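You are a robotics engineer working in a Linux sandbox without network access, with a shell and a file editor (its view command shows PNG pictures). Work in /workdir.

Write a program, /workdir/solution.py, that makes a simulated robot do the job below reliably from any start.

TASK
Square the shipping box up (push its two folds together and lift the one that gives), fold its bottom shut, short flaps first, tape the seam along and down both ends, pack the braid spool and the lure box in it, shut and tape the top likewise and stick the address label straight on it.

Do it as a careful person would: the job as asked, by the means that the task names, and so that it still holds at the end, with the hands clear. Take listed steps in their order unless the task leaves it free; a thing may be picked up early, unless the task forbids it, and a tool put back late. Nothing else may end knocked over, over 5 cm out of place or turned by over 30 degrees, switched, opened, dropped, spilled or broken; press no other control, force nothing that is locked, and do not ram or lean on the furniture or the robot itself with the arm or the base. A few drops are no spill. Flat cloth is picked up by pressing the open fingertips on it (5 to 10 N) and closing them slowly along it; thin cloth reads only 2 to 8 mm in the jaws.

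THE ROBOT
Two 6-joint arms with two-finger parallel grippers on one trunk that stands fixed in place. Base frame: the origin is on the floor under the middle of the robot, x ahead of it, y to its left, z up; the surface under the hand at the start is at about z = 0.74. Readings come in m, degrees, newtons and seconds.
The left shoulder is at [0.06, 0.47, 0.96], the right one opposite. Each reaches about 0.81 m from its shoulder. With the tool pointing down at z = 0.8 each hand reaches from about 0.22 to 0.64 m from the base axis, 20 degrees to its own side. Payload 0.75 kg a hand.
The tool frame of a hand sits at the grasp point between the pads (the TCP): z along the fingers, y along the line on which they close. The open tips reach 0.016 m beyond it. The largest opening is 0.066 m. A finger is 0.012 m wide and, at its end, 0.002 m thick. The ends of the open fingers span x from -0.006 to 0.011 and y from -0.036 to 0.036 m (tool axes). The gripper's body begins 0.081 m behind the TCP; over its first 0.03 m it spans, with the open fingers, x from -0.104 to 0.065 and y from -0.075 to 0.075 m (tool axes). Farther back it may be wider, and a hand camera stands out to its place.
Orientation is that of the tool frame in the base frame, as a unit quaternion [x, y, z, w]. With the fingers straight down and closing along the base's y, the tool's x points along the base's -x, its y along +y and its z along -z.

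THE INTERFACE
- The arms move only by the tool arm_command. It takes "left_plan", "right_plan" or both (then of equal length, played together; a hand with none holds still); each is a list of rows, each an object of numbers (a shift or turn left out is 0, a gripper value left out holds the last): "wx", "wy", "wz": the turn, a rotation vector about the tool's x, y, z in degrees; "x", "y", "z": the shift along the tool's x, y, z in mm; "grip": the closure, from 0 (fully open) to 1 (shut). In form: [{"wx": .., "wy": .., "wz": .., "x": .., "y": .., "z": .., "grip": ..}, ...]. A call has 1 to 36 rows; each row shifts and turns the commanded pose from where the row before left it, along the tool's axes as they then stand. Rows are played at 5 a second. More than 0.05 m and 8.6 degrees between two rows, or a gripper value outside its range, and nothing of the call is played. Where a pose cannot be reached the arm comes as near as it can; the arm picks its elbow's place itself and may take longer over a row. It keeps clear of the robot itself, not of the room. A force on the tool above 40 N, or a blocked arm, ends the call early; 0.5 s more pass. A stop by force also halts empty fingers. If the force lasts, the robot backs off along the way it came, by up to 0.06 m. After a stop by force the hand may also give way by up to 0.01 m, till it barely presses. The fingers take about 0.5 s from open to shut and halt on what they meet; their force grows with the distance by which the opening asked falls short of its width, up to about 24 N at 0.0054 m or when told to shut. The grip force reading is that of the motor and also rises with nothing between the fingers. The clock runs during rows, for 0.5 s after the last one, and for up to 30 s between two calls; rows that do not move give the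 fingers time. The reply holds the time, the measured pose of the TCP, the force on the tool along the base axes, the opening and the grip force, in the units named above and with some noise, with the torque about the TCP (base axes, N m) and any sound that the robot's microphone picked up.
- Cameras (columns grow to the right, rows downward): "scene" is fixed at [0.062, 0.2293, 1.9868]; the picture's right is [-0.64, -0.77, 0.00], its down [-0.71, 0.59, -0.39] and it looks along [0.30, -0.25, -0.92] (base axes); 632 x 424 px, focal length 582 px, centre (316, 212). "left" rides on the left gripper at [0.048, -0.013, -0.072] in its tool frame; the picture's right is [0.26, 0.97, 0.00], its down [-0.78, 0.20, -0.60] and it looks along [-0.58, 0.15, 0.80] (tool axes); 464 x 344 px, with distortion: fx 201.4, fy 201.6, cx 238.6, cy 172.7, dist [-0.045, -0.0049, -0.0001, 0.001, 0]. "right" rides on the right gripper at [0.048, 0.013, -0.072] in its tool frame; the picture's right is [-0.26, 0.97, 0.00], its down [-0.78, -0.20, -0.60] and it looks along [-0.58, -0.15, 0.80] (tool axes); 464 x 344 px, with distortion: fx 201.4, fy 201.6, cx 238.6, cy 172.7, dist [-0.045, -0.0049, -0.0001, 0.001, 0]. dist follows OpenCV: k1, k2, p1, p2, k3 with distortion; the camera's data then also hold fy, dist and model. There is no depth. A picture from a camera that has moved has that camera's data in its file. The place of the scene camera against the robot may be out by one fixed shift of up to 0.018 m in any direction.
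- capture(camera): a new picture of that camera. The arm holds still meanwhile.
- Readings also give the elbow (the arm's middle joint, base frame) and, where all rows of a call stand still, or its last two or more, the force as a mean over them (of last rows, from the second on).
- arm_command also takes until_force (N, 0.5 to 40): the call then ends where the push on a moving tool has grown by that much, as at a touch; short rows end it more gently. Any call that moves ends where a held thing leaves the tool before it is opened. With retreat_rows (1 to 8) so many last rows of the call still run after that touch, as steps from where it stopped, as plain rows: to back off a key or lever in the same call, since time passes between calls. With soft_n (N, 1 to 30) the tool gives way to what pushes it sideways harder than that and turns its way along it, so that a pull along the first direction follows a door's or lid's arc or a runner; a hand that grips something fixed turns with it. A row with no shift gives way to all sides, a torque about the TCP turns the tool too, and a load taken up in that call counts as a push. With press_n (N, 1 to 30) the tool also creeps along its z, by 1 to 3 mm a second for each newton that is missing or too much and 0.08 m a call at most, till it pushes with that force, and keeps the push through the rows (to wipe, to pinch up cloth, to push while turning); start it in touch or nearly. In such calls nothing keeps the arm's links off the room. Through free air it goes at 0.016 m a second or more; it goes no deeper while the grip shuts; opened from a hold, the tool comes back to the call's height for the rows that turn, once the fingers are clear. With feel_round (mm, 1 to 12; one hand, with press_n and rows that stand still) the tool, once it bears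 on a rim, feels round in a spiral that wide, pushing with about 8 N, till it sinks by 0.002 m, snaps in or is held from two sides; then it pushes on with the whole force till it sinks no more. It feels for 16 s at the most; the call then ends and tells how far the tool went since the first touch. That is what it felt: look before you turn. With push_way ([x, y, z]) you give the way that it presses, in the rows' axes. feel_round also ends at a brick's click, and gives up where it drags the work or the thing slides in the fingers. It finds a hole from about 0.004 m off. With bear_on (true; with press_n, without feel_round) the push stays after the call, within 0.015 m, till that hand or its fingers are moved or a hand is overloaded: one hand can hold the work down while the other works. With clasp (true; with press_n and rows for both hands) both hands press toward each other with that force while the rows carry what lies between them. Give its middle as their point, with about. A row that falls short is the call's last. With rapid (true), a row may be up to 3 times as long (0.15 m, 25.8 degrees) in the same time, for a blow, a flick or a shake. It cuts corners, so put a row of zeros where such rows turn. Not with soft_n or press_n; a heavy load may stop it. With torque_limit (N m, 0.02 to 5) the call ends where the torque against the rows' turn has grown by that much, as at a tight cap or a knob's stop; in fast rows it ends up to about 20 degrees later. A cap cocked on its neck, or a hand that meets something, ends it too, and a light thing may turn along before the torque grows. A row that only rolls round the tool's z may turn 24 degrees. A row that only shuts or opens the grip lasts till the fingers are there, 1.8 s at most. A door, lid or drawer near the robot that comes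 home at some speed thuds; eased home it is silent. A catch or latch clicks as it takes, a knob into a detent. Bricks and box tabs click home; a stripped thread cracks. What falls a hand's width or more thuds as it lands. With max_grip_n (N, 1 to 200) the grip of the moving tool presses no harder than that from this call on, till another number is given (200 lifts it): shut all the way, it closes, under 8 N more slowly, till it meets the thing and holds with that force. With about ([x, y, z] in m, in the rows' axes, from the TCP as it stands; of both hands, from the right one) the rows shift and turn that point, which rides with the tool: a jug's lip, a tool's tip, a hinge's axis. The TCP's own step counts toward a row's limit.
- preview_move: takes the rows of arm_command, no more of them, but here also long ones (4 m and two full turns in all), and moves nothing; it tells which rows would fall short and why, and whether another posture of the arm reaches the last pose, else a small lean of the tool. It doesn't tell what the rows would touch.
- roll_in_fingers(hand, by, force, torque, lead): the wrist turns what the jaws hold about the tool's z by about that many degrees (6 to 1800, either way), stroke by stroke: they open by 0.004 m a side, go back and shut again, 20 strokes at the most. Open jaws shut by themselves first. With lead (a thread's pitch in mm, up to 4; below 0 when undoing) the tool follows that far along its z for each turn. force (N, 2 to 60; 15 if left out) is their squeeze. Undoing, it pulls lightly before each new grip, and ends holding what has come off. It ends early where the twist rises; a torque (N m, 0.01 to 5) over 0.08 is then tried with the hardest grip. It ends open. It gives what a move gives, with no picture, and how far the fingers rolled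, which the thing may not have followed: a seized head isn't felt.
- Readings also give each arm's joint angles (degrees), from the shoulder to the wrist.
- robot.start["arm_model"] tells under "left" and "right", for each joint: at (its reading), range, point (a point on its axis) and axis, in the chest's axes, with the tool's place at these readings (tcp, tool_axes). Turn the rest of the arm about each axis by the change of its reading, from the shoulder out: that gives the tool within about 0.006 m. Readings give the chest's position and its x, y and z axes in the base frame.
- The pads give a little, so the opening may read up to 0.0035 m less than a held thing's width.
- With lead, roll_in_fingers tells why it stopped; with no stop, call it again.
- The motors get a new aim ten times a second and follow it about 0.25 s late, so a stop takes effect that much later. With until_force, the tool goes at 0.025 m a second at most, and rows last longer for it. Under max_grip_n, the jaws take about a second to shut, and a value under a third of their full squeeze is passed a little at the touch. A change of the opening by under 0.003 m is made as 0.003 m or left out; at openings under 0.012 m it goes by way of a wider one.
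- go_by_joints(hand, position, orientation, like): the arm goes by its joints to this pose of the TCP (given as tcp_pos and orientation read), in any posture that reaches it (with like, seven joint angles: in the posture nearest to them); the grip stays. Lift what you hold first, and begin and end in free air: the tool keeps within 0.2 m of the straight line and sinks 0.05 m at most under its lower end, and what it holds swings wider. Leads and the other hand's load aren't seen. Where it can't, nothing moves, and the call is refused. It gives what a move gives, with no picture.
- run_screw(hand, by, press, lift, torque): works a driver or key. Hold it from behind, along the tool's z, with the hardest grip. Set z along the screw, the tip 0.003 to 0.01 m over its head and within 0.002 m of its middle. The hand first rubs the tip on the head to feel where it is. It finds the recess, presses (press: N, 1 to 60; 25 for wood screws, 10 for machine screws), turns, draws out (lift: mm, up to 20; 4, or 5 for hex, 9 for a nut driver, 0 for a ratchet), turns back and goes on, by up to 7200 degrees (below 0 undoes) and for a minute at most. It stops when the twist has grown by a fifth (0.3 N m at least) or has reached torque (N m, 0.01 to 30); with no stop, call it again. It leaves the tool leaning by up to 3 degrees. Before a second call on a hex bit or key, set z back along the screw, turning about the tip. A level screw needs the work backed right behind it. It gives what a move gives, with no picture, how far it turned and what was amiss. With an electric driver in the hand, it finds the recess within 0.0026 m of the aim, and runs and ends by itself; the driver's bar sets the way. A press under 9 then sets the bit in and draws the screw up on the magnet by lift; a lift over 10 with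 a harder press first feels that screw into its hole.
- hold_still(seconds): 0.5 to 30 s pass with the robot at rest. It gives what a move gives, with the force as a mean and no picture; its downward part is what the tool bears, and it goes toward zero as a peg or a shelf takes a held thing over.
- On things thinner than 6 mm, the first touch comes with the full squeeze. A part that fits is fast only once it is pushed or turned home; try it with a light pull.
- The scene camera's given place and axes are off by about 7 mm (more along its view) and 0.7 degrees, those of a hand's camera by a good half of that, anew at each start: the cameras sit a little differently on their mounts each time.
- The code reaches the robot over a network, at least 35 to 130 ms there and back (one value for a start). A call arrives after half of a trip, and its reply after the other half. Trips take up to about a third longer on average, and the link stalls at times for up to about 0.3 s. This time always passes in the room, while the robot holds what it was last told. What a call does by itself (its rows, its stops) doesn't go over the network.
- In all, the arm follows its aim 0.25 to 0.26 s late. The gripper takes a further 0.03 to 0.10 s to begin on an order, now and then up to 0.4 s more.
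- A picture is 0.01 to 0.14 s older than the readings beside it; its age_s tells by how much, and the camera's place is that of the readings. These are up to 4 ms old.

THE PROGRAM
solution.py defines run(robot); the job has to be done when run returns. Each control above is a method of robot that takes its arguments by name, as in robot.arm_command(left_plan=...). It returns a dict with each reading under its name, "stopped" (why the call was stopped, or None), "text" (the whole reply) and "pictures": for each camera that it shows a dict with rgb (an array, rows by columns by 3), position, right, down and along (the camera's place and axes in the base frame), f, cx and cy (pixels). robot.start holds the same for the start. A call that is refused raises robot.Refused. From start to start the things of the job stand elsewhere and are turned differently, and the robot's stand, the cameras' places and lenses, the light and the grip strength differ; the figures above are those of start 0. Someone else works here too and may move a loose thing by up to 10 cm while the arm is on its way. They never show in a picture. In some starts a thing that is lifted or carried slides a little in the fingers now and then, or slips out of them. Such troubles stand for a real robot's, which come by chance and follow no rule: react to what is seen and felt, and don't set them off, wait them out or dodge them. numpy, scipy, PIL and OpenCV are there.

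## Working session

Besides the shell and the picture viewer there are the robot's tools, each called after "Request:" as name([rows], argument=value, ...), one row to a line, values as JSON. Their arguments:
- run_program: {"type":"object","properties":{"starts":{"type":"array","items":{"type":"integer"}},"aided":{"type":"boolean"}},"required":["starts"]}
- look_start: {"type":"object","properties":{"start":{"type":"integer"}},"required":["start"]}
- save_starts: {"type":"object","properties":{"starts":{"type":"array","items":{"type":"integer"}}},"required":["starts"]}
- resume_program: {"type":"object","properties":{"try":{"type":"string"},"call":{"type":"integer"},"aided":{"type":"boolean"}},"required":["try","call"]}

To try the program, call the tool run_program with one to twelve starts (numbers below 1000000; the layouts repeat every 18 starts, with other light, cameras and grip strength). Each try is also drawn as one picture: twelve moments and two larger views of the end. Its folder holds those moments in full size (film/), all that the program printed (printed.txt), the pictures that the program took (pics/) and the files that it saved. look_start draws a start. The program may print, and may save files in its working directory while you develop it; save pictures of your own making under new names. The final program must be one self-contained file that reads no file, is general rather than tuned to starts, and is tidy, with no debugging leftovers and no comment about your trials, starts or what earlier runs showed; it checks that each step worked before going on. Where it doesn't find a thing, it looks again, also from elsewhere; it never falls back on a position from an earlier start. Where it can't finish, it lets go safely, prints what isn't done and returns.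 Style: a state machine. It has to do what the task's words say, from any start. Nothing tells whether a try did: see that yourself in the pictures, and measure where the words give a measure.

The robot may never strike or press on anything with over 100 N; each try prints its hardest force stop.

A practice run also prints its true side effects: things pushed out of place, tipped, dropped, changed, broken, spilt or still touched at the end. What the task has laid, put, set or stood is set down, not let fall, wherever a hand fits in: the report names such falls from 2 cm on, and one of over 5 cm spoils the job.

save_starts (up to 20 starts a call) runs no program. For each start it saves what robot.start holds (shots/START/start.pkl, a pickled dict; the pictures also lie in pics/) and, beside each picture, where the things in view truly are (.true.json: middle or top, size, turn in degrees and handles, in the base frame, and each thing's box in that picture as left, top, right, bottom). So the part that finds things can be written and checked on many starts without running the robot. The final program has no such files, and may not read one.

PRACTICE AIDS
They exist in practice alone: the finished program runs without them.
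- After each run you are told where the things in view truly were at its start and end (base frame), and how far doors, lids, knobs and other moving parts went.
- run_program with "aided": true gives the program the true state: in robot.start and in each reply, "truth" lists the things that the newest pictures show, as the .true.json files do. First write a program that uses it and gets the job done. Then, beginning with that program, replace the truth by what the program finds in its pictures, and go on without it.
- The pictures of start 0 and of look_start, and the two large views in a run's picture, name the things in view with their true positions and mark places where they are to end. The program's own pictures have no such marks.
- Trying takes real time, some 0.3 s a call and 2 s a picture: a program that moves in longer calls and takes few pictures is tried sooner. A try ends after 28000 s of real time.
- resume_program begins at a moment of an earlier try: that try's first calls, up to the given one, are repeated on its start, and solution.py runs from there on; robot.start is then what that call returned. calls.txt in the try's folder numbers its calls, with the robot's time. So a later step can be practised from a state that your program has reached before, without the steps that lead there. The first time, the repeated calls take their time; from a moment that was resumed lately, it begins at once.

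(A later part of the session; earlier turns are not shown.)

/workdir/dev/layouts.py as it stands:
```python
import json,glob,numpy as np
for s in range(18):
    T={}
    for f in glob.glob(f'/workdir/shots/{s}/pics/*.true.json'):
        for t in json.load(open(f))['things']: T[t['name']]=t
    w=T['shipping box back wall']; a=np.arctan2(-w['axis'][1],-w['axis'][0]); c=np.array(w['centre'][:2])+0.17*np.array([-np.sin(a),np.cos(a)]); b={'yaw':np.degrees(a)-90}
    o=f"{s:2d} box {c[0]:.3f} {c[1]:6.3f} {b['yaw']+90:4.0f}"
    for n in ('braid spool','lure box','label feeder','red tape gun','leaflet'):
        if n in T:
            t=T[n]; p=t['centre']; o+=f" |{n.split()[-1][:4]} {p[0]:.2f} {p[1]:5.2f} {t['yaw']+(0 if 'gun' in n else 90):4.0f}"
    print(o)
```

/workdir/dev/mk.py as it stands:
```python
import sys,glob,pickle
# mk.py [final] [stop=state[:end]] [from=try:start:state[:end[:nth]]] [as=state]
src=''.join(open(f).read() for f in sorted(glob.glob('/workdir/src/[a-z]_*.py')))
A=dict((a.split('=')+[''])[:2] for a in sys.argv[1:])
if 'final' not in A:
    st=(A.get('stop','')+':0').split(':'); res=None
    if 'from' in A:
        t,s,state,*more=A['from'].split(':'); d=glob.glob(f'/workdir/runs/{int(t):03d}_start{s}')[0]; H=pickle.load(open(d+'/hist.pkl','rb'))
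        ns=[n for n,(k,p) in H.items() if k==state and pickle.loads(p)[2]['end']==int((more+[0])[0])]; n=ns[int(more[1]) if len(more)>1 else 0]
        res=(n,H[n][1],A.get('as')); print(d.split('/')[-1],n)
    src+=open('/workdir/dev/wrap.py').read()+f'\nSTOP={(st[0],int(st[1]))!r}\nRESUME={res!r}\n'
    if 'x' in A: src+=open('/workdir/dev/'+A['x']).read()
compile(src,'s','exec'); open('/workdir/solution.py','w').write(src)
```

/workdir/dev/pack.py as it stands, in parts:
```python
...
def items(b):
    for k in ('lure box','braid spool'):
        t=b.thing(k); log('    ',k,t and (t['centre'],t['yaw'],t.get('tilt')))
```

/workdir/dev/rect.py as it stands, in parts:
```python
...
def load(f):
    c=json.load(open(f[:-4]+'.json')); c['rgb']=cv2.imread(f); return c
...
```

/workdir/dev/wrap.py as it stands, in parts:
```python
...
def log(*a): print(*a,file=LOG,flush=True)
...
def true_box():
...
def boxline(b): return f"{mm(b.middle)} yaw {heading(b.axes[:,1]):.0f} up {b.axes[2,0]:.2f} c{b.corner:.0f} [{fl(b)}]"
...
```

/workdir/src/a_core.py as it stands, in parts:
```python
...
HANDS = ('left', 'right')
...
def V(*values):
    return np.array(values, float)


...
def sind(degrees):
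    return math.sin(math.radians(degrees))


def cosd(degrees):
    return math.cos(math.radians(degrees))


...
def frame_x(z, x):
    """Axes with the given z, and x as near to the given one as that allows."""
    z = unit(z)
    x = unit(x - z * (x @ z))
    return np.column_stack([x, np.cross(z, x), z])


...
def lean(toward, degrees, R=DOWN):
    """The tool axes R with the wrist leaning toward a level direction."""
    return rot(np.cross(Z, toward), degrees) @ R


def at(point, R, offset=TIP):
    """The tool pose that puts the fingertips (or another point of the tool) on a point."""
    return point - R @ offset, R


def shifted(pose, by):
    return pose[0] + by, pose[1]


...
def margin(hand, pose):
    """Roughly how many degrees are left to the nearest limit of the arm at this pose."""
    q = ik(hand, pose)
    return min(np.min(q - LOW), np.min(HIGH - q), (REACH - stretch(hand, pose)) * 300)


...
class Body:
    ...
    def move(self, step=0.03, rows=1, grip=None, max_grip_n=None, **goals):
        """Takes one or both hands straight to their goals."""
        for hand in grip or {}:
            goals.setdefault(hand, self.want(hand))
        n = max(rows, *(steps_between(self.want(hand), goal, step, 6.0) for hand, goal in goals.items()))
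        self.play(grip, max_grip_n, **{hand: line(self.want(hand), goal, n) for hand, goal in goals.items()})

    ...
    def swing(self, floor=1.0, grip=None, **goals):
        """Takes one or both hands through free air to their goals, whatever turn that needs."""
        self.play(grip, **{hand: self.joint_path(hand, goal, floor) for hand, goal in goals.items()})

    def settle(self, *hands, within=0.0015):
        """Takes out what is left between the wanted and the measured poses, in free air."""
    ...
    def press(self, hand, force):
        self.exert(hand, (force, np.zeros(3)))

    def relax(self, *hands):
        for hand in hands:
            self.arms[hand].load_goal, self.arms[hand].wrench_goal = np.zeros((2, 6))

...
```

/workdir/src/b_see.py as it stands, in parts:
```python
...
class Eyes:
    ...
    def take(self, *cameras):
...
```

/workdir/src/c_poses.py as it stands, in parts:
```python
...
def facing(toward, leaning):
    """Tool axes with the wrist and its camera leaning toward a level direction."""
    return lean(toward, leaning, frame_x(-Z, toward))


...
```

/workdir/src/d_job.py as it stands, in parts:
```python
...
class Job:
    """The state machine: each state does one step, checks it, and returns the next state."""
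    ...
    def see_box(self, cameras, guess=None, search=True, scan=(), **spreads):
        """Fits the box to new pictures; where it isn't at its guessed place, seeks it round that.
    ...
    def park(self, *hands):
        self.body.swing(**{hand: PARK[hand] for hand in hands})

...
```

```bash
cd /workdir && cat src/b_see.py
```

```text
# ------------------------------------------------------------------------------------ vision

class Picture:
    """An undistorted, white-balanced picture with its camera's pose and maps of its colours."""

    def __init__(self, camera, data, tint=None):
        self.camera, self.f, self.centre = camera, float(data['f']), V(data['cx'], data['cy'])
        rgb = np.asarray(data['rgb'])
        if data.get('dist') is not None:
            def lens(fy):
                return np.array([[self.f, 0, data['cx']], [0, fy, data['cy']], [0, 0, 1]])
            rgb = cv2.undistort(rgb, lens(data.get('fy', self.f)), np.array(data['dist'], float), None, lens(self.f))
        self.size = V(rgb.shape[1], rgb.shape[0])
        u, _, vt = np.linalg.svd(np.column_stack([data['right'], data['down'], data['along']]))
        self.pose = np.array(data['position'], float), u @ vt
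        smooth = cv2.GaussianBlur(rgb.astype('f4'), (0, 0), 0.7)
        self.tint = self.grey_tint(smooth) if tint is None else tint
        self.rgb = smooth * self.tint
        self.screens, self.maps = None, {}

    @staticmethod
    def grey_tint(rgb):
        pixels = rgb[::2, ::2].reshape(-1, 3)
        pixels = pixels[(pixels.min(1) > 50) & (pixels.max(1) < 245)]
        casts, cast = np.log(pixels[:, [0, 2]] / pixels[:, [1]]), np.zeros(2)
        for radius in (0.22, 0.12, 0.06):
            near = np.linalg.norm(casts - cast, axis=1) < radius
            if near.any():
                cast = np.median(casts[near], 0)
        return np.exp(-V(cast[0], 0, cast[1])).astype('f4')

    def colour(self, name):
        """How much each pixel is of a colour, from 0 to 1."""
        if name not in self.maps:
            r, g, b = cv2.split(self.rgb)
            warm, red = (r - b) / (r + b + 14), (r - g) / (r + g + 14)
            self.maps[name] = np.clip({
                'warm': lambda: warm,
                'card': lambda: warm / 0.2 * (r > g),
                'orange': lambda: np.minimum((red - 0.08) / 0.1, (g - b) / (np.abs(r - b) + 10) * 8 - 0.5),
                'tape': lambda: np.minimum((warm - 0.27) / 0.2, (g - b) / (np.abs(r - b) + 10) * 8 - 1),
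                'red': lambda: np.minimum(red / 0.25, 2 - (g - b) / (np.abs(r - b) + 10) * 7),
                'white': lambda: np.minimum(np.minimum(b, r) / 200, 1.15 - warm / 0.18),
            }[name](), 0, 1).astype('f4')
        return self.maps[name]

    def sample(self, image, pixels):
        flat = np.nan_to_num(pixels).reshape(-1, 2).astype('f4')
        flat = np.pad(flat, ((0, -len(flat) % 1024), (0, 0))).reshape(-1, 1024, 2)
        if not len(flat):
            return np.zeros(pixels.shape[:-1] + image.shape[2:])
        values = cv2.remap(image, flat, None, cv2.INTER_LINEAR, borderMode=cv2.BORDER_REPLICATE)
        return values.reshape(-1, *image.shape[2:])[:pixels.size // 2].reshape(pixels.shape[:-1] + image.shape[2:])

    def depth(self, points):
        return (points - self.pose[0]) @ self.pose[1][:, 2]

    def project(self, points):
        local = (points - self.pose[0]) @ self.pose[1]
        return self.centre + self.f * local[..., :2] / np.maximum(local[..., 2:], 1e-3)

    def inside(self, pixels):
        return ((pixels > 4) & (pixels < self.size - 5)).all(-1)

    def hits(self, pixels, solids):
        """The depth of the nearest block behind each pixel, inf where there is none."""
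        middles, axes, halves = solids
        rays = np.column_stack([(pixels - self.centre) / self.f, np.ones(len(pixels))]) @ self.pose[1].T
        start = np.einsum('bi,bij->bj', self.pose[0] - middles, axes)[:, None]
        way = rays @ axes
        way = np.where(np.abs(way) < 1e-9, 1e-9, way)
        t0, t1 = (-halves[:, None] - start) / way, (halves[:, None] - start) / way
        near, far = np.minimum(t0, t1).max(2), np.maximum(t0, t1).min(2)
        return np.where((near <= far) & (far > 0), near, np.inf).min(0)

    def shows(self, points):
        """Which points lie in the picture and are not hidden by the robot."""
        pixels, depth = self.project(points), self.depth(points)
        return self.inside(pixels) & (depth > 0.03) & (self.hits(pixels, self.screens) > depth - 0.002)

    def hidden(self):
        """A map of the pixels that the robot covers."""
        if 'hidden' not in self.maps:
            columns, rows = np.meshgrid(np.arange(3, self.size[0], 6), np.arange(3, self.size[1], 6))
            covered = np.isfinite(self.hits(np.column_stack([columns.ravel(), rows.ravel()]), self.screens))
            self.maps['hidden'] = cv2.resize(covered.reshape(rows.shape).astype('f4'), self.rgb.shape[1::-1])
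        return self.maps['hidden']

    def edges(self, colour, pixels, normals, reach):
        """Where the colour ends along each normal, and whether it ends there clearly."""
        offsets = np.arange(-reach - 3, reach + 3.1, 0.5)
        values = self.sample(self.colour(colour), pixels[:, None] + offsets[:, None] * normals[:, None])
        total = np.cumsum(np.pad(values, ((0, 0), (1, 0))), 1)
        drop = (2 * total[:, 6:-6] - total[:, :-12] - total[:, 12:]) / 6
        offsets = offsets[5:-6] + 0.25
        rows = np.arange(len(pixels))
        best = np.clip(np.argmax(drop - 0.25 * (offsets / reach) ** 2, 1), 1, len(offsets) - 2)
        before, peak, after = (drop[rows, best + k] for k in (-1, 0, 1))
        fine = np.clip(0.5 * (before - after) / np.minimum(before - 2 * peak + after, -1e-6), -1, 1)
        return pixels + (offsets[best] + 0.5 * fine)[:, None] * normals, peak > 0.3


class Shape:
    """A thing of one colour. `build` makes its blocks from a vector of values; of the blocks
    named in `discs` only the ellipse in their x-y plane counts."""

    def __init__(self, colour, build, discs=(), pitch=0.012):
        self.colour, self.build, self.discs, self.pitch = colour, build, discs, pitch

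    def edge_points(self, solids):
        """Points on all edges: the block of each, its place in that block and the edge's direction."""
        ids, places, ways = [], [], []
        for i, half in enumerate(solids[2]):
            if i in self.discs:
                angles = np.linspace(0, 2 * math.pi, 32, endpoint=False)
                ring = np.column_stack([np.cos(angles), np.sin(angles), 0 * angles])
                found = [(ring * half, np.cross(Z, ring))]
            else:
                found = []
                for axis, s1, s2 in itertools.product(np.flatnonzero(half > 0.005), (-1, 1), (-1, 1)):
                    t = np.linspace(-1, 1, int(2 * half[axis] / self.pitch) + 3)[1:-1]
                    place = np.roll(np.column_stack([t, 0 * t + s1, 0 * t + s2]), axis, 1)
                    found.append((place * half, np.tile(np.eye(3)[axis], (len(t), 1))))
            for place, way in found:
                ids += [i] * len(place)
                places.append(place)
                ways.append(way)
        return np.array(ids), np.vstack(places), np.vstack(ways)

    @staticmethod
    def points(solids, ids, places):
        return solids[0][ids] + np.einsum('nij,nj->ni', solids[1][ids], places)

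    def outline(self, picture, values, whole=False):
        """The points of the outline that a picture shows (or all), with their pixels and outward normals."""
        solids = self.build(values)
        ids, places, ways = self.edge_points(solids)
        points = self.points(solids, ids, places)
        keep = picture.depth(points) > 0.05 if whole else picture.shows(points)
        ids, places, ways = ids[keep], places[keep], ways[keep]
        pixels = picture.project(self.points(solids, ids, places))
        along = picture.project(self.points(solids, ids, places + 1e-4 * ways)) - pixels
        normals = along[:, ::-1] * V(1, -1) / (np.linalg.norm(along, axis=1, keepdims=True) + 1e-12)
        round_ = np.isin(ids, self.discs)
        inward = picture.project(self.points(solids, ids, places * 0.9)) - pixels
        flat = tuple(np.delete(column, self.discs, 0) for column in solids)

        def free(distance):
            if not len(flat[0]):
                return np.ones(len(ids), bool)
            return np.isinf(picture.hits(pixels + distance * normals, flat))
        ahead, behind = free(0.05), free(-0.05)
        normals[np.where(round_, (inward * normals).sum(1) > 0, behind)] *= -1
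        keep = free(2) & free(5) & (round_ | ((ahead != behind) & ~free(-2) & ~free(-4)))
        return ids[keep], places[keep], pixels[keep], normals[keep]

    def fit(self, pictures, values, spread, reaches=(12, 6, 3, 3), adjust=None, extra=None, also=()):
        """Fits the values to the pictures, each held near its guess by its spread (0 fixes it).

        `adjust` sets the pictures' poses from the values, `extra` adds residuals in pixels, and
        `also` names shapes of other colours that share the values.
        Gives the values, the share of the outline that lies on an edge, and the values' spreads.
        """
        guess, spread = np.array(values, float), np.array(spread, float)
        free, z = np.flatnonzero(spread), np.zeros(np.count_nonzero(spread))

        def unpack(z):
            x = guess.copy()
            x[free] += z * spread[free]
            if adjust:
                adjust(x)
            return x

        def residuals(z):
            x = unpack(z)
            solids = {shape: shape.build(x) for shape in (self, *also)}
            parts = [((picture.project(self.points(solids[shape], ids, places)) - found) * normals).sum(1)
                     for shape, picture, ids, places, found, normals in matches]
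            return np.concatenate(parts + ([extra(x)] if extra else []))

        for reach in reaches:
            x, matches, total = unpack(z), [], 0
            for shape, picture in itertools.product((self, *also), pictures):
                ids, places, pixels, normals = shape.outline(picture, x)
                found, clear = picture.edges(shape.colour, pixels, normals, reach)
                matches.append((shape, picture, ids[clear], places[clear], found[clear], normals[clear]))
                total += len(ids)
            r = residuals(z)
            J = np.column_stack([(residuals(z + 1e-3 * e) - r) / 1e-3 for e in np.eye(len(z))])
            z0 = z
            for _ in range(5):
                now = r + J @ (z - z0)
                weights = 1 / (1 + (now / (reach / 4)) ** 2) / (0.6 + reach / 8) ** 2
                information = J.T @ (J * weights[:, None]) + np.eye(len(z))
                z = z - np.linalg.solve(information, J.T @ (weights * now) + z)
        share = np.count_nonzero(np.abs(residuals(z)) < 1.5) / max(total, 20)
        left = np.zeros(len(guess))
        left[free] = spread[free] * np.sqrt(np.diag(np.linalg.inv(information)))
        return unpack(z), share, left

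    def evidence(self, pictures, values):
        """How well the colour ends at the outline, summed along it."""
        total = 0
        for picture in pictures:
            _, _, pixels, normals = self.outline(picture, values)
            inner, outer = (picture.sample(picture.colour(self.colour), pixels + k * normals) for k in (-4, 4))
            total += (inner - outer - 0.35).sum()
        return total

    def search(self, pictures, values, shift, yaw, step=0.008):
        """Tries the thing at places and turns round a guess (values 0, 1 and 3), and gives the best
        one with the contrast across its outline."""
        values = np.array(values, float)
        grid = np.arange(-shift, shift + 1e-6, step)
        moves = np.array([(dx, dy, 0) for dx in grid for dy in grid])
        best = -1, values
        for turned in np.arange(-yaw, yaw + 1e-6, 5):
            x = values.copy()
            x[3] += turned
            score, count = np.zeros(len(moves)), np.zeros(len(moves))
            for picture in pictures:
                ids, places, _, normals = self.outline(picture, x, whole=True)
                some = slice(None, None, len(ids) // 60 + 1)
                points = self.points(self.build(x), ids[some], places[some]) + moves[:, None]
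                pixels = picture.project(points)
                across = normals[some] * (0.75 * step * picture.f / np.maximum(picture.depth(points), 0.05))[..., None]
                seen = picture.inside(pixels) & (picture.sample(picture.hidden(), pixels) < 0.5)
                colour = picture.colour(self.colour)
                score += ((picture.sample(colour, pixels - across) - picture.sample(colour, pixels + across)) * seen).sum(1)
                count += seen.sum(1)
            score /= np.maximum(count, 0.7 * count.max() + 10)
            if score.max() > best[0]:
                x[:2] += moves[score.argmax(), :2]
                best = score.max(), x
        return best[1], best[0]


class Thing:
    """A rigid thing, given as parts of one colour each: (colour, blocks, which of them are discs)."""

    def __init__(self, *parts):
        self.parts = parts

    @staticmethod
    def pose(base, x):
        return base[0] + base[1] @ x[:3], base[1] @ turn(Z * x[3]) @ turn((x[4], x[5], 0))

    def shapes(self, base):
        return [Shape(colour, lambda x, slabs=slabs: blocks(slabs, *self.pose(base, x)), discs, 0.006)
                for colour, slabs, discs in self.parts]

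    def fit(self, pictures, pose, spread, reaches=(24, 12, 6, 3, 3)):
        """The pose that fits the pictures, and the share of the outline that bears it out."""
        first, *others = self.shapes(pose)
        x, share, _ = first.fit(pictures, np.zeros(6), spread, reaches, also=others)
        return self.pose(pose, x), share

    def refit(self, pictures, pose):
        return self.fit(pictures, pose, (0.01, 0.01, 0, 5, 0, 0))

    def find(self, pictures, middle, shift, yaw):
        """Seeks the thing as it lies, round a place and within so many degrees."""
        origin = np.zeros(3), np.eye(3)
        x, contrast = self.shapes(origin)[0].search(pictures, np.r_[middle, 0, 0, 0], shift, yaw, 0.008 if yaw else 0.005)
        pose, share = self.refit(pictures, self.pose(origin, x))
        return pose, share * min(contrast / 0.35, 1)


def prism(middle, radius, half_height, n):
    """Blocks that together make a cylinder."""
    return [(middle, rot(Z, angle), V(radius * cosd(60 / n), radius * sind(90 / n), half_height))
            for angle in np.arange(n) * 180 / n]


def disc(middle, radius):
    return middle, np.eye(3), V(radius, radius, 0)


# The tape gun's frame sits in its handle where that is gripped: x to the nose, z up as it lies.
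ROLLER, NOSE = V(0.19, -0.034, 0.003), V(0.195, 0, -0.029)
GUN = Thing(('red', [slab(-0.107, 0.021, -0.011, 0.011, -0.014, 0.014), disc(V(0.082, 0.027, 0.027), 0.036)], (1,)),
            ('tape', prism(V(0.082, 0.027, 0.003), 0.053, 0.024, 12) + prism(ROLLER, 0.014, 0.024, 4)
             + [(V(0.1525, 0.006, 0.003), rot(Z, -60.7), V(0.056, 0.0005, 0.024))], ()))
LURE = Thing(('orange', [slab(-0.065, 0.065, -0.0225, 0.0225, 0, 0.035)], ()))
SPOOL = Thing(('white', [disc(0.04 * Z, 0.022)], (0,)))
LABEL = Thing(('white', [slab(-0.057, 0.057, -0.038, 0.038, -0.0001, 0.0001)], ()))

FLAT = np.eye(3)
STANDING = np.column_stack([-Z, X, -Y])
FRONT, FAR, BACK, NEAR = range(4)


class Box:
    """The shipping box: the middle of its walls, its axes, its corner angle and its flaps' angles.

    The first four flaps are those of the end that is worked on. Its x runs from that end to the
    other, its y along the front wall, its z toward the back wall.
    """

    def __init__(self, middle, axes, corner=90.0, flaps=np.zeros(8)):
        self.middle, self.axes, self.corner, self.flaps = np.array(middle, float), axes, corner, np.array(flaps, float)

    def values(self):
        return np.r_[self.middle, 0, 0, 0, self.corner, self.flaps]

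    def changed(self, x):
        return Box(x[:3], turn((x[4], x[5], 0)) @ rot(Z, x[3]) @ self.axes, x[6], x[7:15])

    def moved(self, middle, axes=None, corner=None):
        return Box(middle, self.axes if axes is None else axes, corner or self.corner, self.flaps)

    def toward(self, other, part):
        middle, axes = blend((self.middle, self.axes), (other.middle, other.axes), part)
        return self.moved(middle, axes, self.corner + (other.corner - self.corner) * part)

    def way_to(self, other, shift=0.012, angle=3.0):
        n = max(steps_between((self.middle, self.axes), (other.middle, other.axes), shift, angle),
                math.ceil(abs(other.corner - self.corner) / angle))
        return [self.toward(other, k / n) for k in range(1, n + 1)]

    def near(self, other, shift, angle):
        return steps_between((self.middle, self.axes), (other.middle, other.axes), shift, angle) == 1

    def shape(self):
        return Shape('card', lambda x: self.changed(x).panels())

    def side(self):
        """From the front wall to the back wall, in the box's axes."""
        return 0.17 * V(0, -cosd(self.corner), sind(self.corner))

    def panels(self):
        a, d = V(0, -0.12, 0) - self.side() / 2, V(0, 0.12, 0) - self.side() / 2
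        ring, slabs = [a, d, -a, -d, a], []
        for wall in range(4):
            length = (0.24, 0.17)[wall % 2]
            along = (ring[wall + 1] - ring[wall]) / length
            inward = V(0, -along[2], along[1])
            middle = (ring[wall] + ring[wall + 1]) / 2 - 0.002 * inward
            slabs.append((middle, np.array([X, along, inward]).T, (0.0505, length / 2, 0.002)))
            for end, up in ((0, -X), (4, X)):
                c, s = cosd(self.flaps[end + wall]), sind(self.flaps[end + wall])
                out = c * up + s * inward
                slabs.append((middle + (0.051, 0.047)[wall % 2] * up + 0.0425 * out,
                              np.array([out, along, c * inward - s * up]).T, (0.0425, length / 2 - 0.003, 0.002)))
        return blocks(slabs, self.middle, self.axes)

    def yaw(self):
        return heading(self.axes[:, 1])

    def rim(self):
        """Of the standing box: the middle of its upper rim, and axes along the seam, to the front and up."""
        return self.middle + 0.051 * Z, rot(Z, self.yaw())

    def on_front(self, x, y, z=0.0):
        """A point from the middle of the front wall's inner face."""
        return self.middle + self.axes @ (V(x, y, z) - self.side() / 2)

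    def on_back(self, x, y, z=0.0):
        """A point from the middle of the back wall's inner face."""
        return self.middle + self.axes @ (V(x, y, z) + self.side() / 2)


def tape_shown(pictures, rim, along, down):
    """Whether a picture shows tape at a place on the seam, or so far down an end of the box."""
    m, S = rim
    points = m + np.array([(along, across, 0.002 - down) for across in (-0.05, -0.008, 0.008, 0.05)]) @ S.T
    outward = S[:, 0] * np.sign(along) if down else Z
    for picture in pictures:
        ray = picture.pose[0] - points[1]
        if picture.f * (ray @ outward) / (ray @ ray) > 150 and picture.shows(points).all():
            warm = picture.sample(picture.colour('warm'), picture.project(points))
            if warm[1:3].mean() - warm[::3].max() > 0.1 and warm.min() > 0.08:
                return True
    return False


class Eyes:
    """Takes pictures and gives them their true poses."""

    ARM_SPREAD = V(1, 0.5, 0.5, 3, 3, 3, 0.004, 0.004, 0.003, 0.005, 0.005, 0.005, 0.3, 0.3, 0.3)
    SCENE_SPREAD = V(0.012, 0.012, 0.015, 0.7, 0.7, 0.7)
    FINGERTIPS = np.array([(0.0065, -0.033, 0.016), (0.0065, 0.033, 0.016)])

    def __init__(self, body):
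        self.body, self.tints = body, {}
        self.errors = {'scene': np.zeros(6), 'left': np.zeros(15), 'right': np.zeros(15)}

    def take(self, *cameras):
        pictures = []
        for camera in cameras:
            picture = Picture(camera, self.body.call('capture', camera=camera)['pictures'][camera], self.tints.get(camera))
            self.tints[camera], picture.given = picture.tint, picture.pose
            if camera in HANDS:
                p, R = self.body.read_pose(camera)
                picture.q, picture.given = self.body.read_joints(camera), (R.T @ (picture.pose[0] - p), R.T @ picture.pose[1])
            picture.screens = self.body.outline(camera)
            self.place(picture, self.errors[camera])
            pictures.append(picture)
        return pictures

    @staticmethod
    def place(picture, error):
        """Sets a picture's pose by its camera's errors; for a hand's camera those of the joints and the base come first."""
        p, R = picture.given[0] + error[-6:-3], turn(error[-3:]) @ picture.given[1]
        if picture.camera in HANDS:
            tcp, tool = fk(picture.camera, picture.q + error[:6])[:2]
            picture.tool = tcp + error[6:9], tool
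            p, R = picture.tool[0] + tool @ p, tool @ R
        picture.pose = p, R

    def fingertips(self, pictures):
        """The pixels of the two open fingertips, which stay dark in all pictures of a hand's camera."""
        first = pictures[0]
        light = np.percentile([picture.rgb.max(2) for picture in pictures], 80, axis=0)
        pixels = []
        for side, (u, v) in zip((1, -1), first.project(first.tool[0] + self.FINGERTIPS @ first.tool[1].T).astype(int)):
            window = cv2.resize(light[v - 30:v + 30, u - 30:u + 30], None, fx=4, fy=4)
            rows, columns = np.nonzero(window < 0.5 * (np.percentile(window, 5) + np.percentile(window, 80)))
            tip = np.argmax(side * columns - 1.2 * rows)
            pixels.append((u - 30.4 + columns[tip] / 4, v - 30.4 + rows[tip] / 4))
        return np.array(pixels)

    def calibrate(self, pictures, box):
        """Fits the errors of both arms and all cameras, and the flat box, to pictures of that box."""
        parts = {'scene': slice(15, 21), 'left': slice(21, 36), 'right': slice(36, 51)}
        own = {hand: [picture for picture in pictures if picture.camera == hand] for hand in HANDS}
        tips = {hand: self.fingertips(own[hand]) for hand in HANDS}

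        def adjust(x):
            for picture in pictures:
                self.place(picture, x[parts[picture.camera]])

        def tip_residuals(_):
            views = [own[hand][0] for hand in HANDS]
            return np.tile([view.project(view.tool[0] + self.FINGERTIPS @ view.tool[1].T) - tips[view.camera]
                            for view in views], 6).ravel()

        spread = np.r_[0.02, 0.02, 0, 3, np.zeros(11), self.SCENE_SPREAD, self.ARM_SPREAD, self.ARM_SPREAD]
        x, share, _ = box.shape().fit(pictures, np.r_[box.values(), np.zeros(36)], spread, (32, 24, 16, 8, 4, 3, 3),
                                      adjust, tip_residuals)
        self.errors = {camera: x[part] for camera, part in parts.items()}
        for hand, arm in self.body.arms.items():
            arm.zero, arm.base = self.errors[hand][:6], self.errors[hand][6:9]
        return box.changed(x), share
```

```bash
cd /workdir && cat dev/wrap.py; cat dev/src.py; ls dev runs | head -150 | tr '\n' ' '
```

```text
# ======== development wrapper
import pickle,time
np.set_printoptions(suppress=True,linewidth=200)
LOG=open('log.txt','w')
def log(*a): print(*a,file=LOG,flush=True)
class D: n=0; truth=[]; job=None; hist={}; pics=[]; cpu=0
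def mm(v): return ' '.join(str(int(round(x*1000))) for x in v)
def thing(name): return next((t for t in D.truth or [] if t['name']==name),None)
def true_box():
    T=D.truth or []
    W={t['name'].split()[2]:t for t in T if t['name'].startswith('shipping box') and t['name'].endswith('wall') and 'axis' in t}
    F={t['name'].split()[2]+t['name'].split()[3][0]:t for t in T if t['name'].startswith('shipping box') and t['name'].endswith('flap')}
    if not W or not F: return None
    k,w=next(iter(W.items())); x=-unit(w['axis']); al=w['now'] if k!='back' else 180-w['now']; fl=np.full(8,np.nan); out=[]
    for name,t in F.items():
        ax=unit(t['axis']); ax=unit(ax-x*(ax@x)); side=name[:-1]; s=1 if name[-1]=='b' else -1; tdir=ax*s
        fl[(0 if s>0 else 4)+('front','left','back','right').index(side)]=t['now']
        y={'front':tdir,'back':-tdir,'left':rot(x,-(180-al))@tdir,'right':rot(x,al)@tdir}[side]
        B=np.column_stack([x,y,np.cross(x,y)]); d=V(0,-cosd(al),sind(al))*0.17; n=V(0,sind(al),cosd(al))*0.002
        m={'front':V(0,0,-.002),'back':d+V(0,0,0.002),'left':V(0,.12,0)+d/2+n,'right':V(0,-.12,0)+d/2-n}[side]
        out.append((V(*t['pivot'])-B@(m-d/2+V(-s*(0.051 if side in('front','back') else 0.047),0,0)),B))
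    u,_,vt=np.linalg.svd(sum(o[1] for o in out))
    b=Box(np.mean([o[0] for o in out],0),u@vt,al,fl)
    return Box(b.middle,b.axes@rot(Z,180),180-al,fl[[4,7,6,5,0,3,2,1]]) if b.axes[2,0]>0.5 else b
def fl(b): return ' '.join('?' if np.isnan(v) else f'{v:.0f}' for v in b.flaps)
def boxline(b): return f"{mm(b.middle)} yaw {heading(b.axes[:,1]):.0f} up {b.axes[2,0]:.2f} c{b.corner:.0f} [{fl(b)}]"
def true_gun(tool,shift=0):
    t=thing('red tape gun')
    if not t: return None
    P,R=tool; c=V(*t['centre'])+shift; h=V(*t['handles'][0])+shift; gy=-R[:,1]; d=c-h; gx=unit(d-gy*(d@gy)); gz=np.cross(gx,gy)
    de=math.degrees(math.atan2(d@gy,d@gx))-10.4; G=rot(gz,de)@np.column_stack([gx,gy,gz])
    return c+G@V(-0.05,-0.017,0),G,math.degrees(math.atan2(gx@R[:,0],gx@R[:,2])),de
_call=Body.call; D.was=''
def call(self,name,**kw):
    r=_call(self,name,**kw); D.n+=1
    if 'truth' in r: D.truth=r['truth']
    if name=='capture': log(f"#{D.n} cap {kw['camera']}"); return r
    hands=[h for h in HANDS if h+'_plan' in kw or kw.get('hand')==h]
    o=f"#{D.n} t{r['t']:.0f}"
    for h in hands: o+=f" |{h[0]} {mm(self.pose(h)[0])} e {mm(self.lag(h))} F {' '.join(f'{v:.0f}' for v in r[h+'_ft_force'])} w{self.opening(h)*1000:.1f} g{r[h+'_grip_force']:.0f}"
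    if 'right' in hands and 0.015<self.opening('right')<0.03 and thing('red tape gun'):
        tool=self.pose('right'); g=true_gun(tool,getattr(D.job,'dev_shift',0)); o+=f" GUN {mm(tool[1].T@(g[0]-tool[0]))} psi {g[2]:.0f} de {g[3]:.0f}"
        b=true_box()
        if b and g[0][2]>0.9:
            m=b.middle+0.051*Z+getattr(D.job,'dev_shift',0); S=rot(Z,wrap(heading(b.axes[:,1])+35,180)-35); gx=S.T@g[1][:,0]
            o+=f" Q {mm(S.T@(g[0]+g[1]@V(0.19,-0.033,0.003)-m))} tilt {math.degrees(math.atan2(gx[0],-gx[2])):.0f} off {math.degrees(math.asin(gx[1])):.0f}"
    for h,(a,b) in D.worst.items():
        if a<8: o+=f" SING{h[0]} {a:.0f}"
        if b<3: o+=f" LIM{h[0]} {b:.0f}"
    D.worst={}
    b=true_box(); now=boxline(b) if b else ''
    if D.job and D.job.state in('pick_item','place_item','pick_label','lay_label','press_label','make_room','turn_over'):
        for k in (['address label'] if 'label' in D.job.state else ['braid spool','lure box']):
            t=thing(k); v=t and f" {k[:1].upper()} {mm(t['centre'])} y{t['yaw']:.0f} t{t['tilt']:.0f}"
            if v and v!=D.__dict__.get(k): o+=v; setattr(D,k,v)
    if now!=D.was: o+=' || '+now
    D.was=now; log(o)
    extra=[l for l in r['text'].split('\n') if not l.startswith(('t:','left_','right_','chest','left joints','right joints','stops so far','stopped in'))]
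    if extra or r['stopped']: log('    !!',str(r['stopped'])[:150],str(extra)[:260])
    return r
Body.call=call
_aim=Arm.aim; D.worst={}
def aim(self,pose):
    r=_aim(self,pose); a,b=D.worst.get(self.hand,(99,99)); D.worst[self.hand]=min(a,self.q[4]),min(b,margin(self.hand,pose)); return r
Arm.aim=aim
_take=Eyes.take
def take(self,*cams):
    ps=_take(self,*cams)
    for p in ps: pickle.dump((p.camera,np.clip(p.rgb,0,255).astype('u1'),p.f,p.centre,p.pose,getattr(p,'tool',None),p.screens,D.truth),open(f'p{D.n-len(ps)+1+ps.index(p):04d}.pkl','wb'))
    return ps
Eyes.take=take
_fit=Shape.fit
def fit(self,pictures,values,spread,*a,**k):
    r=_fit(self,pictures,values,spread,*a,**k); log(f"      fit {self.colour} share {r[1]:.2f}"); return r
Shape.fit=fit
_see=Job.see_box
def see(self,*a,**k):
    b=_see(self,*a,**k); t=true_box()
    if t and not hasattr(self,'dev_shift'): self.dev_shift=(b.middle-t.middle)*V(1,1,0)
    log('      seen',boxline(b),*(('ERR',mm(b.middle-t.middle),turn_of(b.axes@t.axes.T).round(1),f'c{b.corner-t.corner:.0f}') if t else ())); return b
Job.see_box=see
_roller=Job.see_roller
def roller(self,*a):
    r=_roller(self,*a); log('      roller',mm(r),'held',mm(self.held[0]),round(math.degrees(math.acos(self.held[1][2,0]))),'aside',round(self.aside*1000)); return r
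Job.see_roller=roller
_tfit=Thing.refit
def tfit(self,*a):
    r=_tfit(self,*a); log('      thing',mm(r[0][0]),round(heading(r[0][1][:,0]))); return r
Thing.refit=tfit
_ts=tape_shown
def tape_shown(p,rim,a,d):
    r=_ts(p,rim,a,d)
    if not r: log('      TAPE missing',round(a*1000),round(d*1000),r)
    return r
_step=Job.step
def step(self,state):
    robot=self.body.robot; last=self.body.last; self.body.robot=None; self.body.last=None
    D.hist[D.n]=(state,pickle.dumps(Job.__dict__ and flatten(self))); self.body.robot=robot; self.body.last=last; pickle.dump(D.hist,open('hist.pkl','wb'))
    log(f"== {state} end {self.end} at call {D.n} cpu {time.process_time():.0f}")
    if state==STOP[0] and self.end==STOP[1]: return None
    r=_step(self,state)
    if r=='recover': log('   TROUBLE in',state)
    if state=='survey':
        for k,e in self.eyes.errors.items(): log('   ',k,(e*np.where(np.abs(Eyes.ARM_SPREAD[-len(e):])<0.1,1000,1)).round(1))
    return r
Job.step=step
def flatten(o):
    if type(o).__name__ in('Job','Body','Eyes','Arm','Box','Gun','Item'): return ('@',type(o).__name__,{k:flatten(v) for k,v in o.__dict__.items() if not(isinstance(o,Eyes) and k=='body') and k not in('seen','pictures')})
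    if isinstance(o,dict): return {k:flatten(v) for k,v in o.items()}
    return o
def restore(o,into=None):
    if isinstance(o,tuple) and len(o)==3 and isinstance(o[0],str) and o[0]=='@':
        x=into if into is not None else object.__new__(globals()[o[1]])
        for k,v in o[2].items():
            if k not in('robot','last'): setattr(x,k,restore(v,getattr(x,k,None) if k in('body','eyes') else None))
        return x
    if isinstance(o,dict): return {k:restore(v) for k,v in o.items()}
    return o
def run(robot):
    D.truth=robot.start.get('truth')
    if RESUME:
        D.n=RESUME[0]
        if 'left_tcp_pos' not in robot.start: robot.start=robot.hold_still(seconds=0.5); D.n+=1
    job=D.job=Job(robot)
    if RESUME:
        job.dev_shift=V(-0.006,0.001,0)
        restore(pickle.loads(RESUME[1]),job); job.visits[job.state,job.end+job.packed]-=1; job.state=RESUME[2] or job.state
    try: job.run()
    except Exception as e:
        import traceback; log(traceback.format_exc()); print('EXC',repr(e)[:200])
import glob,pickle,time,sys,json
exec(''.join(open(f).read() for f in sorted(glob.glob('/workdir/src/[a-z]_*.py'))))
np.set_printoptions(suppress=True,linewidth=200)
class Fake:
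    """replays one reading and picture"""
    def __init__(s,rd): s.start=rd
    def capture(s,camera): return dict(s.rd,text='',pictures={camera:s.pic})
def replay(data,body=None,eyes=None):
    f=Fake(data[0][2]); body=body or Body(f); body.robot=f; eyes=eyes or Eyes(body); pics=[]
    for cam,p,rd,*_ in data: f.rd,f.pic=rd,p; pics+=eyes.take(cam)
    return body,eyes,pics
def show(pic,shape,x,name,scale=1,reach=3):
    im=cv2.resize(np.clip(pic.rgb[...,::-1],0,255).astype('u1'),None,fx=scale,fy=scale)
    ids,pl,uv,n=shape.outline(pic,x); hit,ok=pic.edges(shape.colour,uv,n,reach); ok=ok&(np.linalg.norm(hit-uv,axis=1)<1.5)
    for a,o in zip(uv,ok): cv2.circle(im,tuple(int(v) for v in (a+.5)*scale),1+(scale>1),(0,255,0) if o else (0,0,255),-1)
    cv2.imwrite(name,im)
def load(t,s,n):
    d=glob.glob(f'/workdir/runs/{int(t):03d}_start{s}')[0]; cam,rgb,f,c,pose,tool,screens,truth=pickle.load(open(f'{d}/p{int(n):04d}.pkl','rb'))
    p=object.__new__(Picture); p.camera,p.rgb,p.f,p.centre,p.pose,p.tool,p.screens,p.truth,p.maps=cam,rgb.astype('f4'),f,c,pose,tool,screens,truth,{}
    p.size=V(rgb.shape[1],rgb.shape[0]); return p
def numbers(t,s): return sorted(int(f[-8:-4]) for f in glob.glob(f'/workdir/runs/{int(t):03d}_start{s}/p[0-9]*.pkl'))
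_w=open('/workdir/dev/wrap.py').read(); exec(_w[_w.index('class D:'):_w.index('_call=Body.call')])
def truth_box(p):
    D.truth=p.truth; b=true_box()
    if b: b.flaps=np.nan_to_num(b.flaps)
    return b
def overlay(p,shape=None,x=None,scale=1,text=''):
    im=cv2.resize(np.clip(p.rgb[...,::-1],0,255).astype('u1'),None,fx=scale,fy=scale)
    if shape:
        ids,pl,uv,n=shape.outline(p,x); hit,ok=p.edges(shape.colour,uv,n,3); ok=ok&(np.linalg.norm(hit-uv,axis=1)<1.5)
        for a,o in zip(uv,ok): cv2.circle(im,tuple(int(v) for v in (a+.5)*scale),1+(scale>1),(0,255,0) if o else (0,0,255),-1)
    cv2.putText(im,text,(3,14),0,0.5,(0,255,255),1); return im
def sheet(ims,cols=3,name='/tmp/a.png'):
    h,w=max(i.shape[0] for i in ims),max(i.shape[1] for i in ims); rows=-(-len(ims)//cols); o=np.zeros((rows*h,cols*w,3),'u1')
    for k,i in enumerate(ims): o[k//cols*h:k//cols*h+i.shape[0],k%cols*w:k%cols*w+i.shape[1]]=i
    cv2.imwrite(name,o)
dev: G H L P Q R S T W b.py cal1.py cal2.py chk.py crop.py ct.py e1.py e2.py e3.py e4.py e5.py ed.py f1.py f2.py f3.py f4.py f5.py fitlag.py fw.py g1.py g2.py g3.py g4.py g5.py gun2.py hg.py lab.py label.py layouts.py lib.py lib0.py lib1.py mk.py mont.py pack.py pick.py pk.py rect.py see.py shares.py sized.py src.py t.py t2.py t3.py t4.py t5.py t6.py t7.py tab.py tp.py turn.py util.py v.py wh.py wrap.py x.py x1.py x2.py  runs: 002_start0 003_start0 004_start0 005_start0 006_start17 007_start7 008_start7 009_start7 010_start4 011_start4 012_start0 013_start0 014_start0 015_start0 016_start4 017_start4 018_start4 019_start4 020_start11 021_start4 022_start4 023_start4 024_start4 025_start4 026_start0 027_start0 028_start0 029_start4 030_start4 031_start4 032_start4 033_start4 034_start4 035_start4 036_start4 037_start4 038_start4 039_start4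 040_start4 041_start4 042_start4 043_start4 044_start4 045_start4 046_start4 047_start4 048_start4 049_start4 050_start4 051_start4 052_start4 053_start4 054_start4 055_start4 056_start4 057_start4 058_start4 059_start4 060_start4 061_start4 062_start4 063_start4 064_start4 065_start4 066_start4 067_start0 067_start16 067_start4 068_start0 068_start1 068_start6 069_start0 069_start1 069_start6 070_start1 071_start1 072_start0 072_start17 072_start5 
```

```bash
cd /workdir && python3 dev/layouts.py 2>&1 | head -30; head -c 1500 runs/100_start19/log.txt | head -5; grep -n "== " runs/100_start19/log.txt | head -8; python3 - <<'E'
import json,glob
f=glob.glob('/workdir/shots/0/pics/*scene*.true.json')[0]
d=json.load(open(f))
for t in (d if isinstance(d,list) else d.get('things',d)):
    if 'wall' in t['name'] or t['name']=='shipping box': print(t)
E
```

```text
 0 box 0.400 -0.090    0 |spoo 0.36  0.07    3 |box 0.29  0.14    3 |feed 0.55  0.14    0 |gun 0.41 -0.49   10 |leaf 0.73 -0.17    0
 1 box 0.383 -0.011  -16 |spoo 0.44  0.18  -47 |box 0.34  0.33  202 |feed 0.57  0.23  -25 |gun 0.45 -0.40   24
 2 box 0.400 -0.090    0 |spoo 0.42  0.15   23 |box 0.25  0.20  184 |feed 0.55  0.14    0
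 3 box 0.400 -0.140    0 |spoo 0.38  0.11   -5 |box 0.28  0.07  186 |feed 0.55  0.09    0 |leaf 0.73 -0.23    0
 4 box 0.450 -0.090    0 |spoo 0.41  0.09  -83 |box 0.39  0.23   70 |feed 0.60  0.14    0
 5 box 0.385 -0.166   13 |spoo 0.40  0.04  183 |box 0.34  0.15   57 |feed 0.59  0.11   -2
 6 box 0.330 -0.102   15 |spoo 0.30  0.19  174 |box 0.41  0.12  -19 |feed 0.58  0.16   -3
 7 box 0.400 -0.090    0 |spoo 0.39  0.17   -9 |box 0.25  0.20  180 |feed 0.55  0.14    0
 8 box 0.450 -0.140    0 |spoo 0.46  0.04  190 |box 0.36  0.12   79 |feed 0.60  0.09    0
 9 box 0.341 -0.053   16 |spoo 0.40  0.21  124 |box 0.30  0.28  158 |feed 0.59  0.17   -2 |gun 0.42 -0.41    4
10 box 0.380 -0.121    9 |spoo 0.37  0.20  151 |box 0.35  0.11   86 |feed 0.54  0.15   17 |leaf 0.71 -0.17    1
11 box 0.450 -0.140    0 |spoo 0.49  0.15  179 |box 0.32  0.16   -1 |feed 0.60  0.09    0
12 box 0.401 -0.121   13 |spoo 0.39  0.06   85 |box 0.53  0.18   -7 |feed 0.68  0.15   18 |leaf 0.79 -0.16   -9
13 box 0.459 -0.132    6 |spoo 0.43  0.10  138 |box 0.32  0.14  165 |feed 0.58  0.08    3 |gun 0.44 -0.52   15 |leaf 0.75 -0.24   -9
14 box 0.379 -0.106    2 |spoo 0.46  0.14  -19 |box 0.36  0.12    3 |feed 0.64  0.13    6
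15 box 0.433 -0.046   -9 |spoo 0.49  0.20  184 |box 0.34  0.19    0 |feed 0.67  0.17   -2 |gun 0.46 -0.42   -5 |leaf 0.76 -0.16    1
16 box 0.464 -0.073   17 |spoo 0.44  0.17  217 |box 0.33  0.17  -20 |feed 0.58  0.15   -3 |gun 0.52 -0.42    3
17 box 0.447 -0.120    6 |spoo 0.43  0.09   71 |box 0.40  0.21  236 |feed 0.62  0.14    2 |gun 0.55 -0.49   20
== survey end 0 at call 0 cpu 1
#1 t1 |l 304 418 1051 e 4 -2 1 F 5 -2 2 w66.1 g0 || 360 -92 747 yaw 74 up 0.00 c2 [0 0 0 ? 0 0 0 ?]
#2 t4 |r 303 -520 1081 e 3 1 1 F 5 -0 3 w66.1 g0 || 
#3 t5 |l 303 418 1050 e 3 -2 0 F 4 -2 3 w66.1 g0 |r 303 -519 1080 e 3 1 0 F 6 -0 3 w66.1 g0
#4 cap scene
1:== survey end 0 at call 0 cpu 1
50:== place_blank end 0 at call 44 cpu 6
73:== hook_flap end 0 at call 60 cpu 7
89:== pinch_flap end 0 at call 71 cpu 8
95:== lift_blank end 0 at call 76 cpu 8
101:== take_front_flap end 0 at call 81 cpu 8
110:== open_box end 0 at call 87 cpu 8
118:== check_square end 0 at call 94 cpu 9
{'name': 'shipping box', 'centre': [0.4, -0.09, 0.742], 'size': [0.24, 0.101, 0.004], 'yaw': -90.0, 'tilt': 0, 'foot_top_z': [0.74, 0.743]}
{'name': 'shipping box left wall', 'centre': [0.4, -0.055, 0.749], 'moves': 'turns', 'axis': [-1.0, 0.0, 0.0], 'pivot': [0.4, -0.14, 0.75], 'now': 2.0, 'shut_open': [90.0, 0.0], 'box': [281, 205, 355, 283]}
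{'name': 'shipping box back wall', 'centre': [0.4, -0.26, 0.752], 'moves': 'turns', 'axis': [-1.0, 0.0, 0.0], 'pivot': [0.4, -0.38, 0.75], 'now': 178.0, 'shut_open': [90.0, 0.0], 'box': [326, 158, 434, 236]}
```

View /workdir/start0/pics/000_scene.png

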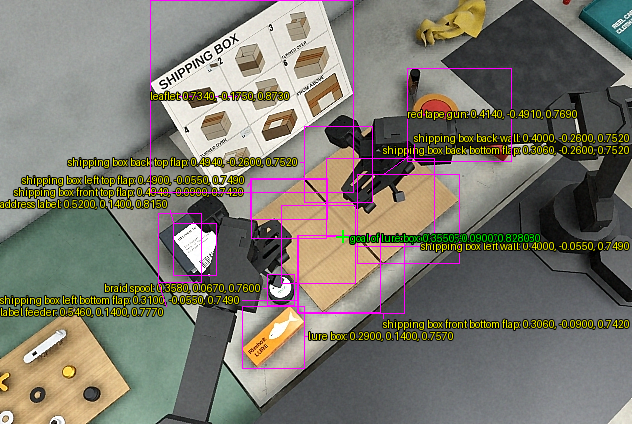

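```bash
cd /workdir && cat > dev/push.py <<'E'

def fold_pose(hand, box, out, z, leaning, kind, x=0.0):
    side = 1 if hand == 'left' else -1
    way = side * box.axes[:, 1]
    point = V(*(box.middle + way * (0.205 + out) + x*box.axes[:,0])[:2], z)
    if kind == 'open':   # fingers side by side along the fold, camera outward
        R = facing(way, leaning)
        return at(point, R, V(-0.006, 0, 0.016))
    R = lean(way, leaning, frame_x(-Z, -box.axes[:, 0]))
    return at(point, R, V(0, -0.002 * np.sign(R[:, 1] @ way), 0.016))
def exp(self):
    body = self.body
    for lk, ll, lz, rk, rl, rz, F, lifter in VARIANTS:
        box = self.see_box(['scene'], place=0.02, yaw=4)
        log('@@ variant', lk, ll, lz, rk, rl, rz, F, lifter)
        P = {'left': (lk, ll, lz), 'right': (rk, rl, rz)}
        def hands(out, up=0.0):
            return {h: fold_pose(h, box, out, P[h][2] + up, P[h][1], P[h][0]) for h in HANDS}
        log('   margins', [round(margin(h, p)) for h, p in hands(0).items()])
        try:
            body.swing(0.85, {h: int(P[h][0] != 'open') for h in HANDS}, **hands(0.012, 0.08))
            box = self.see_box(['scene', *HANDS], place=0.005, yaw=2)
            body.move(0.01, **hands(0.008, 0.01))
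            body.move(0.004, **hands(0.006))
            body.settle(*HANDS, within=0.0008)
            body.move(0.002, **hands(-0.001))
            for f in (F * 0.4, F * 0.7, F):
                for h, s in zip(HANDS, (-1, 1)): body.press(h, s * f * box.axes[:, 1])
                body.move(rows=10, **hands(0))
            s = 1 if lifter == 'right' else -1
            for a in (4, 8, 14):
                g = hands(0); g[lifter] = shifted(g[lifter], 0.17 * (sind(a) * Z + s * (1 - cosd(a)) * box.axes[:, 1]))
                body.move(rows=5, **g)
            self.eyes.take('scene', 'right', 'left')
            t = true_box(); log('@@ result', t and boxline(t), t and t.corner)
            body.move(rows=10, **hands(0))
            body.relax(*HANDS)
            body.move(rows=int(F) + 2, **hands(0))
        except Trouble as e:
            log('@@ trouble', e)
        body.relax(*HANDS)
        body.move(0.01, **hands(0.012, 0.08))
        self.park(*HANDS)
Job.place_blank = exp
VARIANTS = [('open', 17, 0.7435, 'open', 30, 0.750, 15, 'right'),
            ('open', 17, 0.7435, 'open', 30, 0.752, 24, 'right'),
            ('shut', 35, 0.7435, 'shut', 40, 0.750, 15, 'right'),
            ('shut', 35, 0.7445, 'shut', 40, 0.752, 24, 'right'),
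            ]
E
python3 dev/mk.py from=100:43:place_blank x=push.py
```

```text
100_start43 44
```

Request:
resume_program(try="100_start43", call=44, aided=true)

```text
start 43: the program ran to its end; ended at 215 s after 55 calls; force stops 2, the hardest at 41 N; side effects: none; picture: runs/102_start43/film.png
truly, at the start (base frame, m): braid spool middle [0.394, 0.173, 0.76], turned -99.0 degrees; shipping box inside top [0.355, -0.09, 0.828], turned -90.0 degrees; lure box middle [0.249, 0.2, 0.757], turned 90.0 degrees; address label middle [0.52, 0.14, 0.815], turned -90.0 degrees; shipping box left bottom flap middle [0.31, -0.055, 0.749], turned to 0.0 degrees (shut 90.0, open 0.0); shipping box front bottom flap middle [0.306, -0.09, 0.742], turned to 0.0 degrees (shut 90.0, open 0.0); shipping box left wall middle [0.4, -0.055, 0.749], turned to 2.0 degrees (shut 90.0, open 0.0); shipping box left top flap middle [0.49, -0.055, 0.749], turned to 0.0 degrees (shut 90.0, open 0.0); shipping box back bottom flap middle [0.306, -0.26, 0.752], turned to 0.0 degrees (shut 90.0, open 0.0); shipping box front top flap middle [0.494, -0.09, 0.742], turned to 0.0 degrees (shut 90.0, open 0.0); shipping box back wall middle [0.4, -0.26, 0.752], turned to 178.0 degrees (shut 90.0, open 0.0); label feeder middle [0.546, 0.14, 0.777], turned -90.0 degrees; shipping box back top flap middle [0.494, -0.26, 0.752], turned to 0.0 degrees (shut 90.0, open 0.0); black crank grip middle [0.43, 0.485, 0.766], turned -90.0 degrees; leaflet middle [0.734, -0.175, 0.873], turned -90.0 degrees
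truly, at the end (base frame, m): shipping box middle [0.401, -0.095, 0.742], turned -90.0 degrees; braid spool middle [0.394, 0.173, 0.76], turned -99.0 degrees; shipping box inside top [0.357, -0.095, 0.828], turned -90.0 degrees; lure box middle [0.249, 0.2, 0.757], turned 90.0 degrees; address label middle [0.52, 0.14, 0.815], turned -90.0 degrees; black crank grip middle [0.43, 0.485, 0.766], turned -90.0 degrees; red tape gun middle [0.418, -0.517, 0.769], turned -2.0 degrees; gold cap nut middle [0.5, 0.5, 0.757], turned -90.0 degrees; parts board middle [0.505, 0.585, 0.751], turned -90.0 degrees; crank arm middle [0.573, 0.51, 0.772], turned -180.0 degrees; shipping box back bottom flap middle [0.308, -0.265, 0.752], turned to 0.1 degrees (shut 90.0, open 0.0); shipping box back wall middle [0.402, -0.265, 0.752], turned to 178.0 degrees (shut 90.0, open 0.0)
truly, parts that move: shipping box left bottom flap turns from 90 (shut) to 0 (open) degrees: 0 at the start, -0.1 to 0 on the way, 0 at the end; shipping box front bottom flap turns from 90 (shut) to 0 (open) degrees: 0 at the start, 0 to 0.5 on the way, 0.3 at the end; shipping box left wall turns from 90 (shut) to 0 (open) degrees: 2 at the start, 2 to 13 on the way, 2 at the end; shipping box left top flap turns from 90 (shut) to 0 (open) degrees: 0 at the start, -0.2 to 0 on the way, -0.2 at the end; shipping box back bottom flap turns from 90 (shut) to 0 (open) degrees: 0 at the start, 0 to 0.1 on the way, 0.1 at the end; shipping box front top flap turns from 90 (shut) to 0 (open) degrees: 0 at the start, 0 to 0.4 on the way, 0.4 at the end; shipping box back wall turns from 90 (shut) to 0 (open) degrees: 178 at the start, 167 to 178 on the way, 178 at the end; shipping box back top flap turns from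 90 (shut) to 0 (open) degrees: 0 at the start, 0 to 0.1 on the way, 0.1 at the end
Not done: square the box up, fold the bottom shut, tape the bottom, pack the box, fold the top shut, tape the top, stick the label on
```

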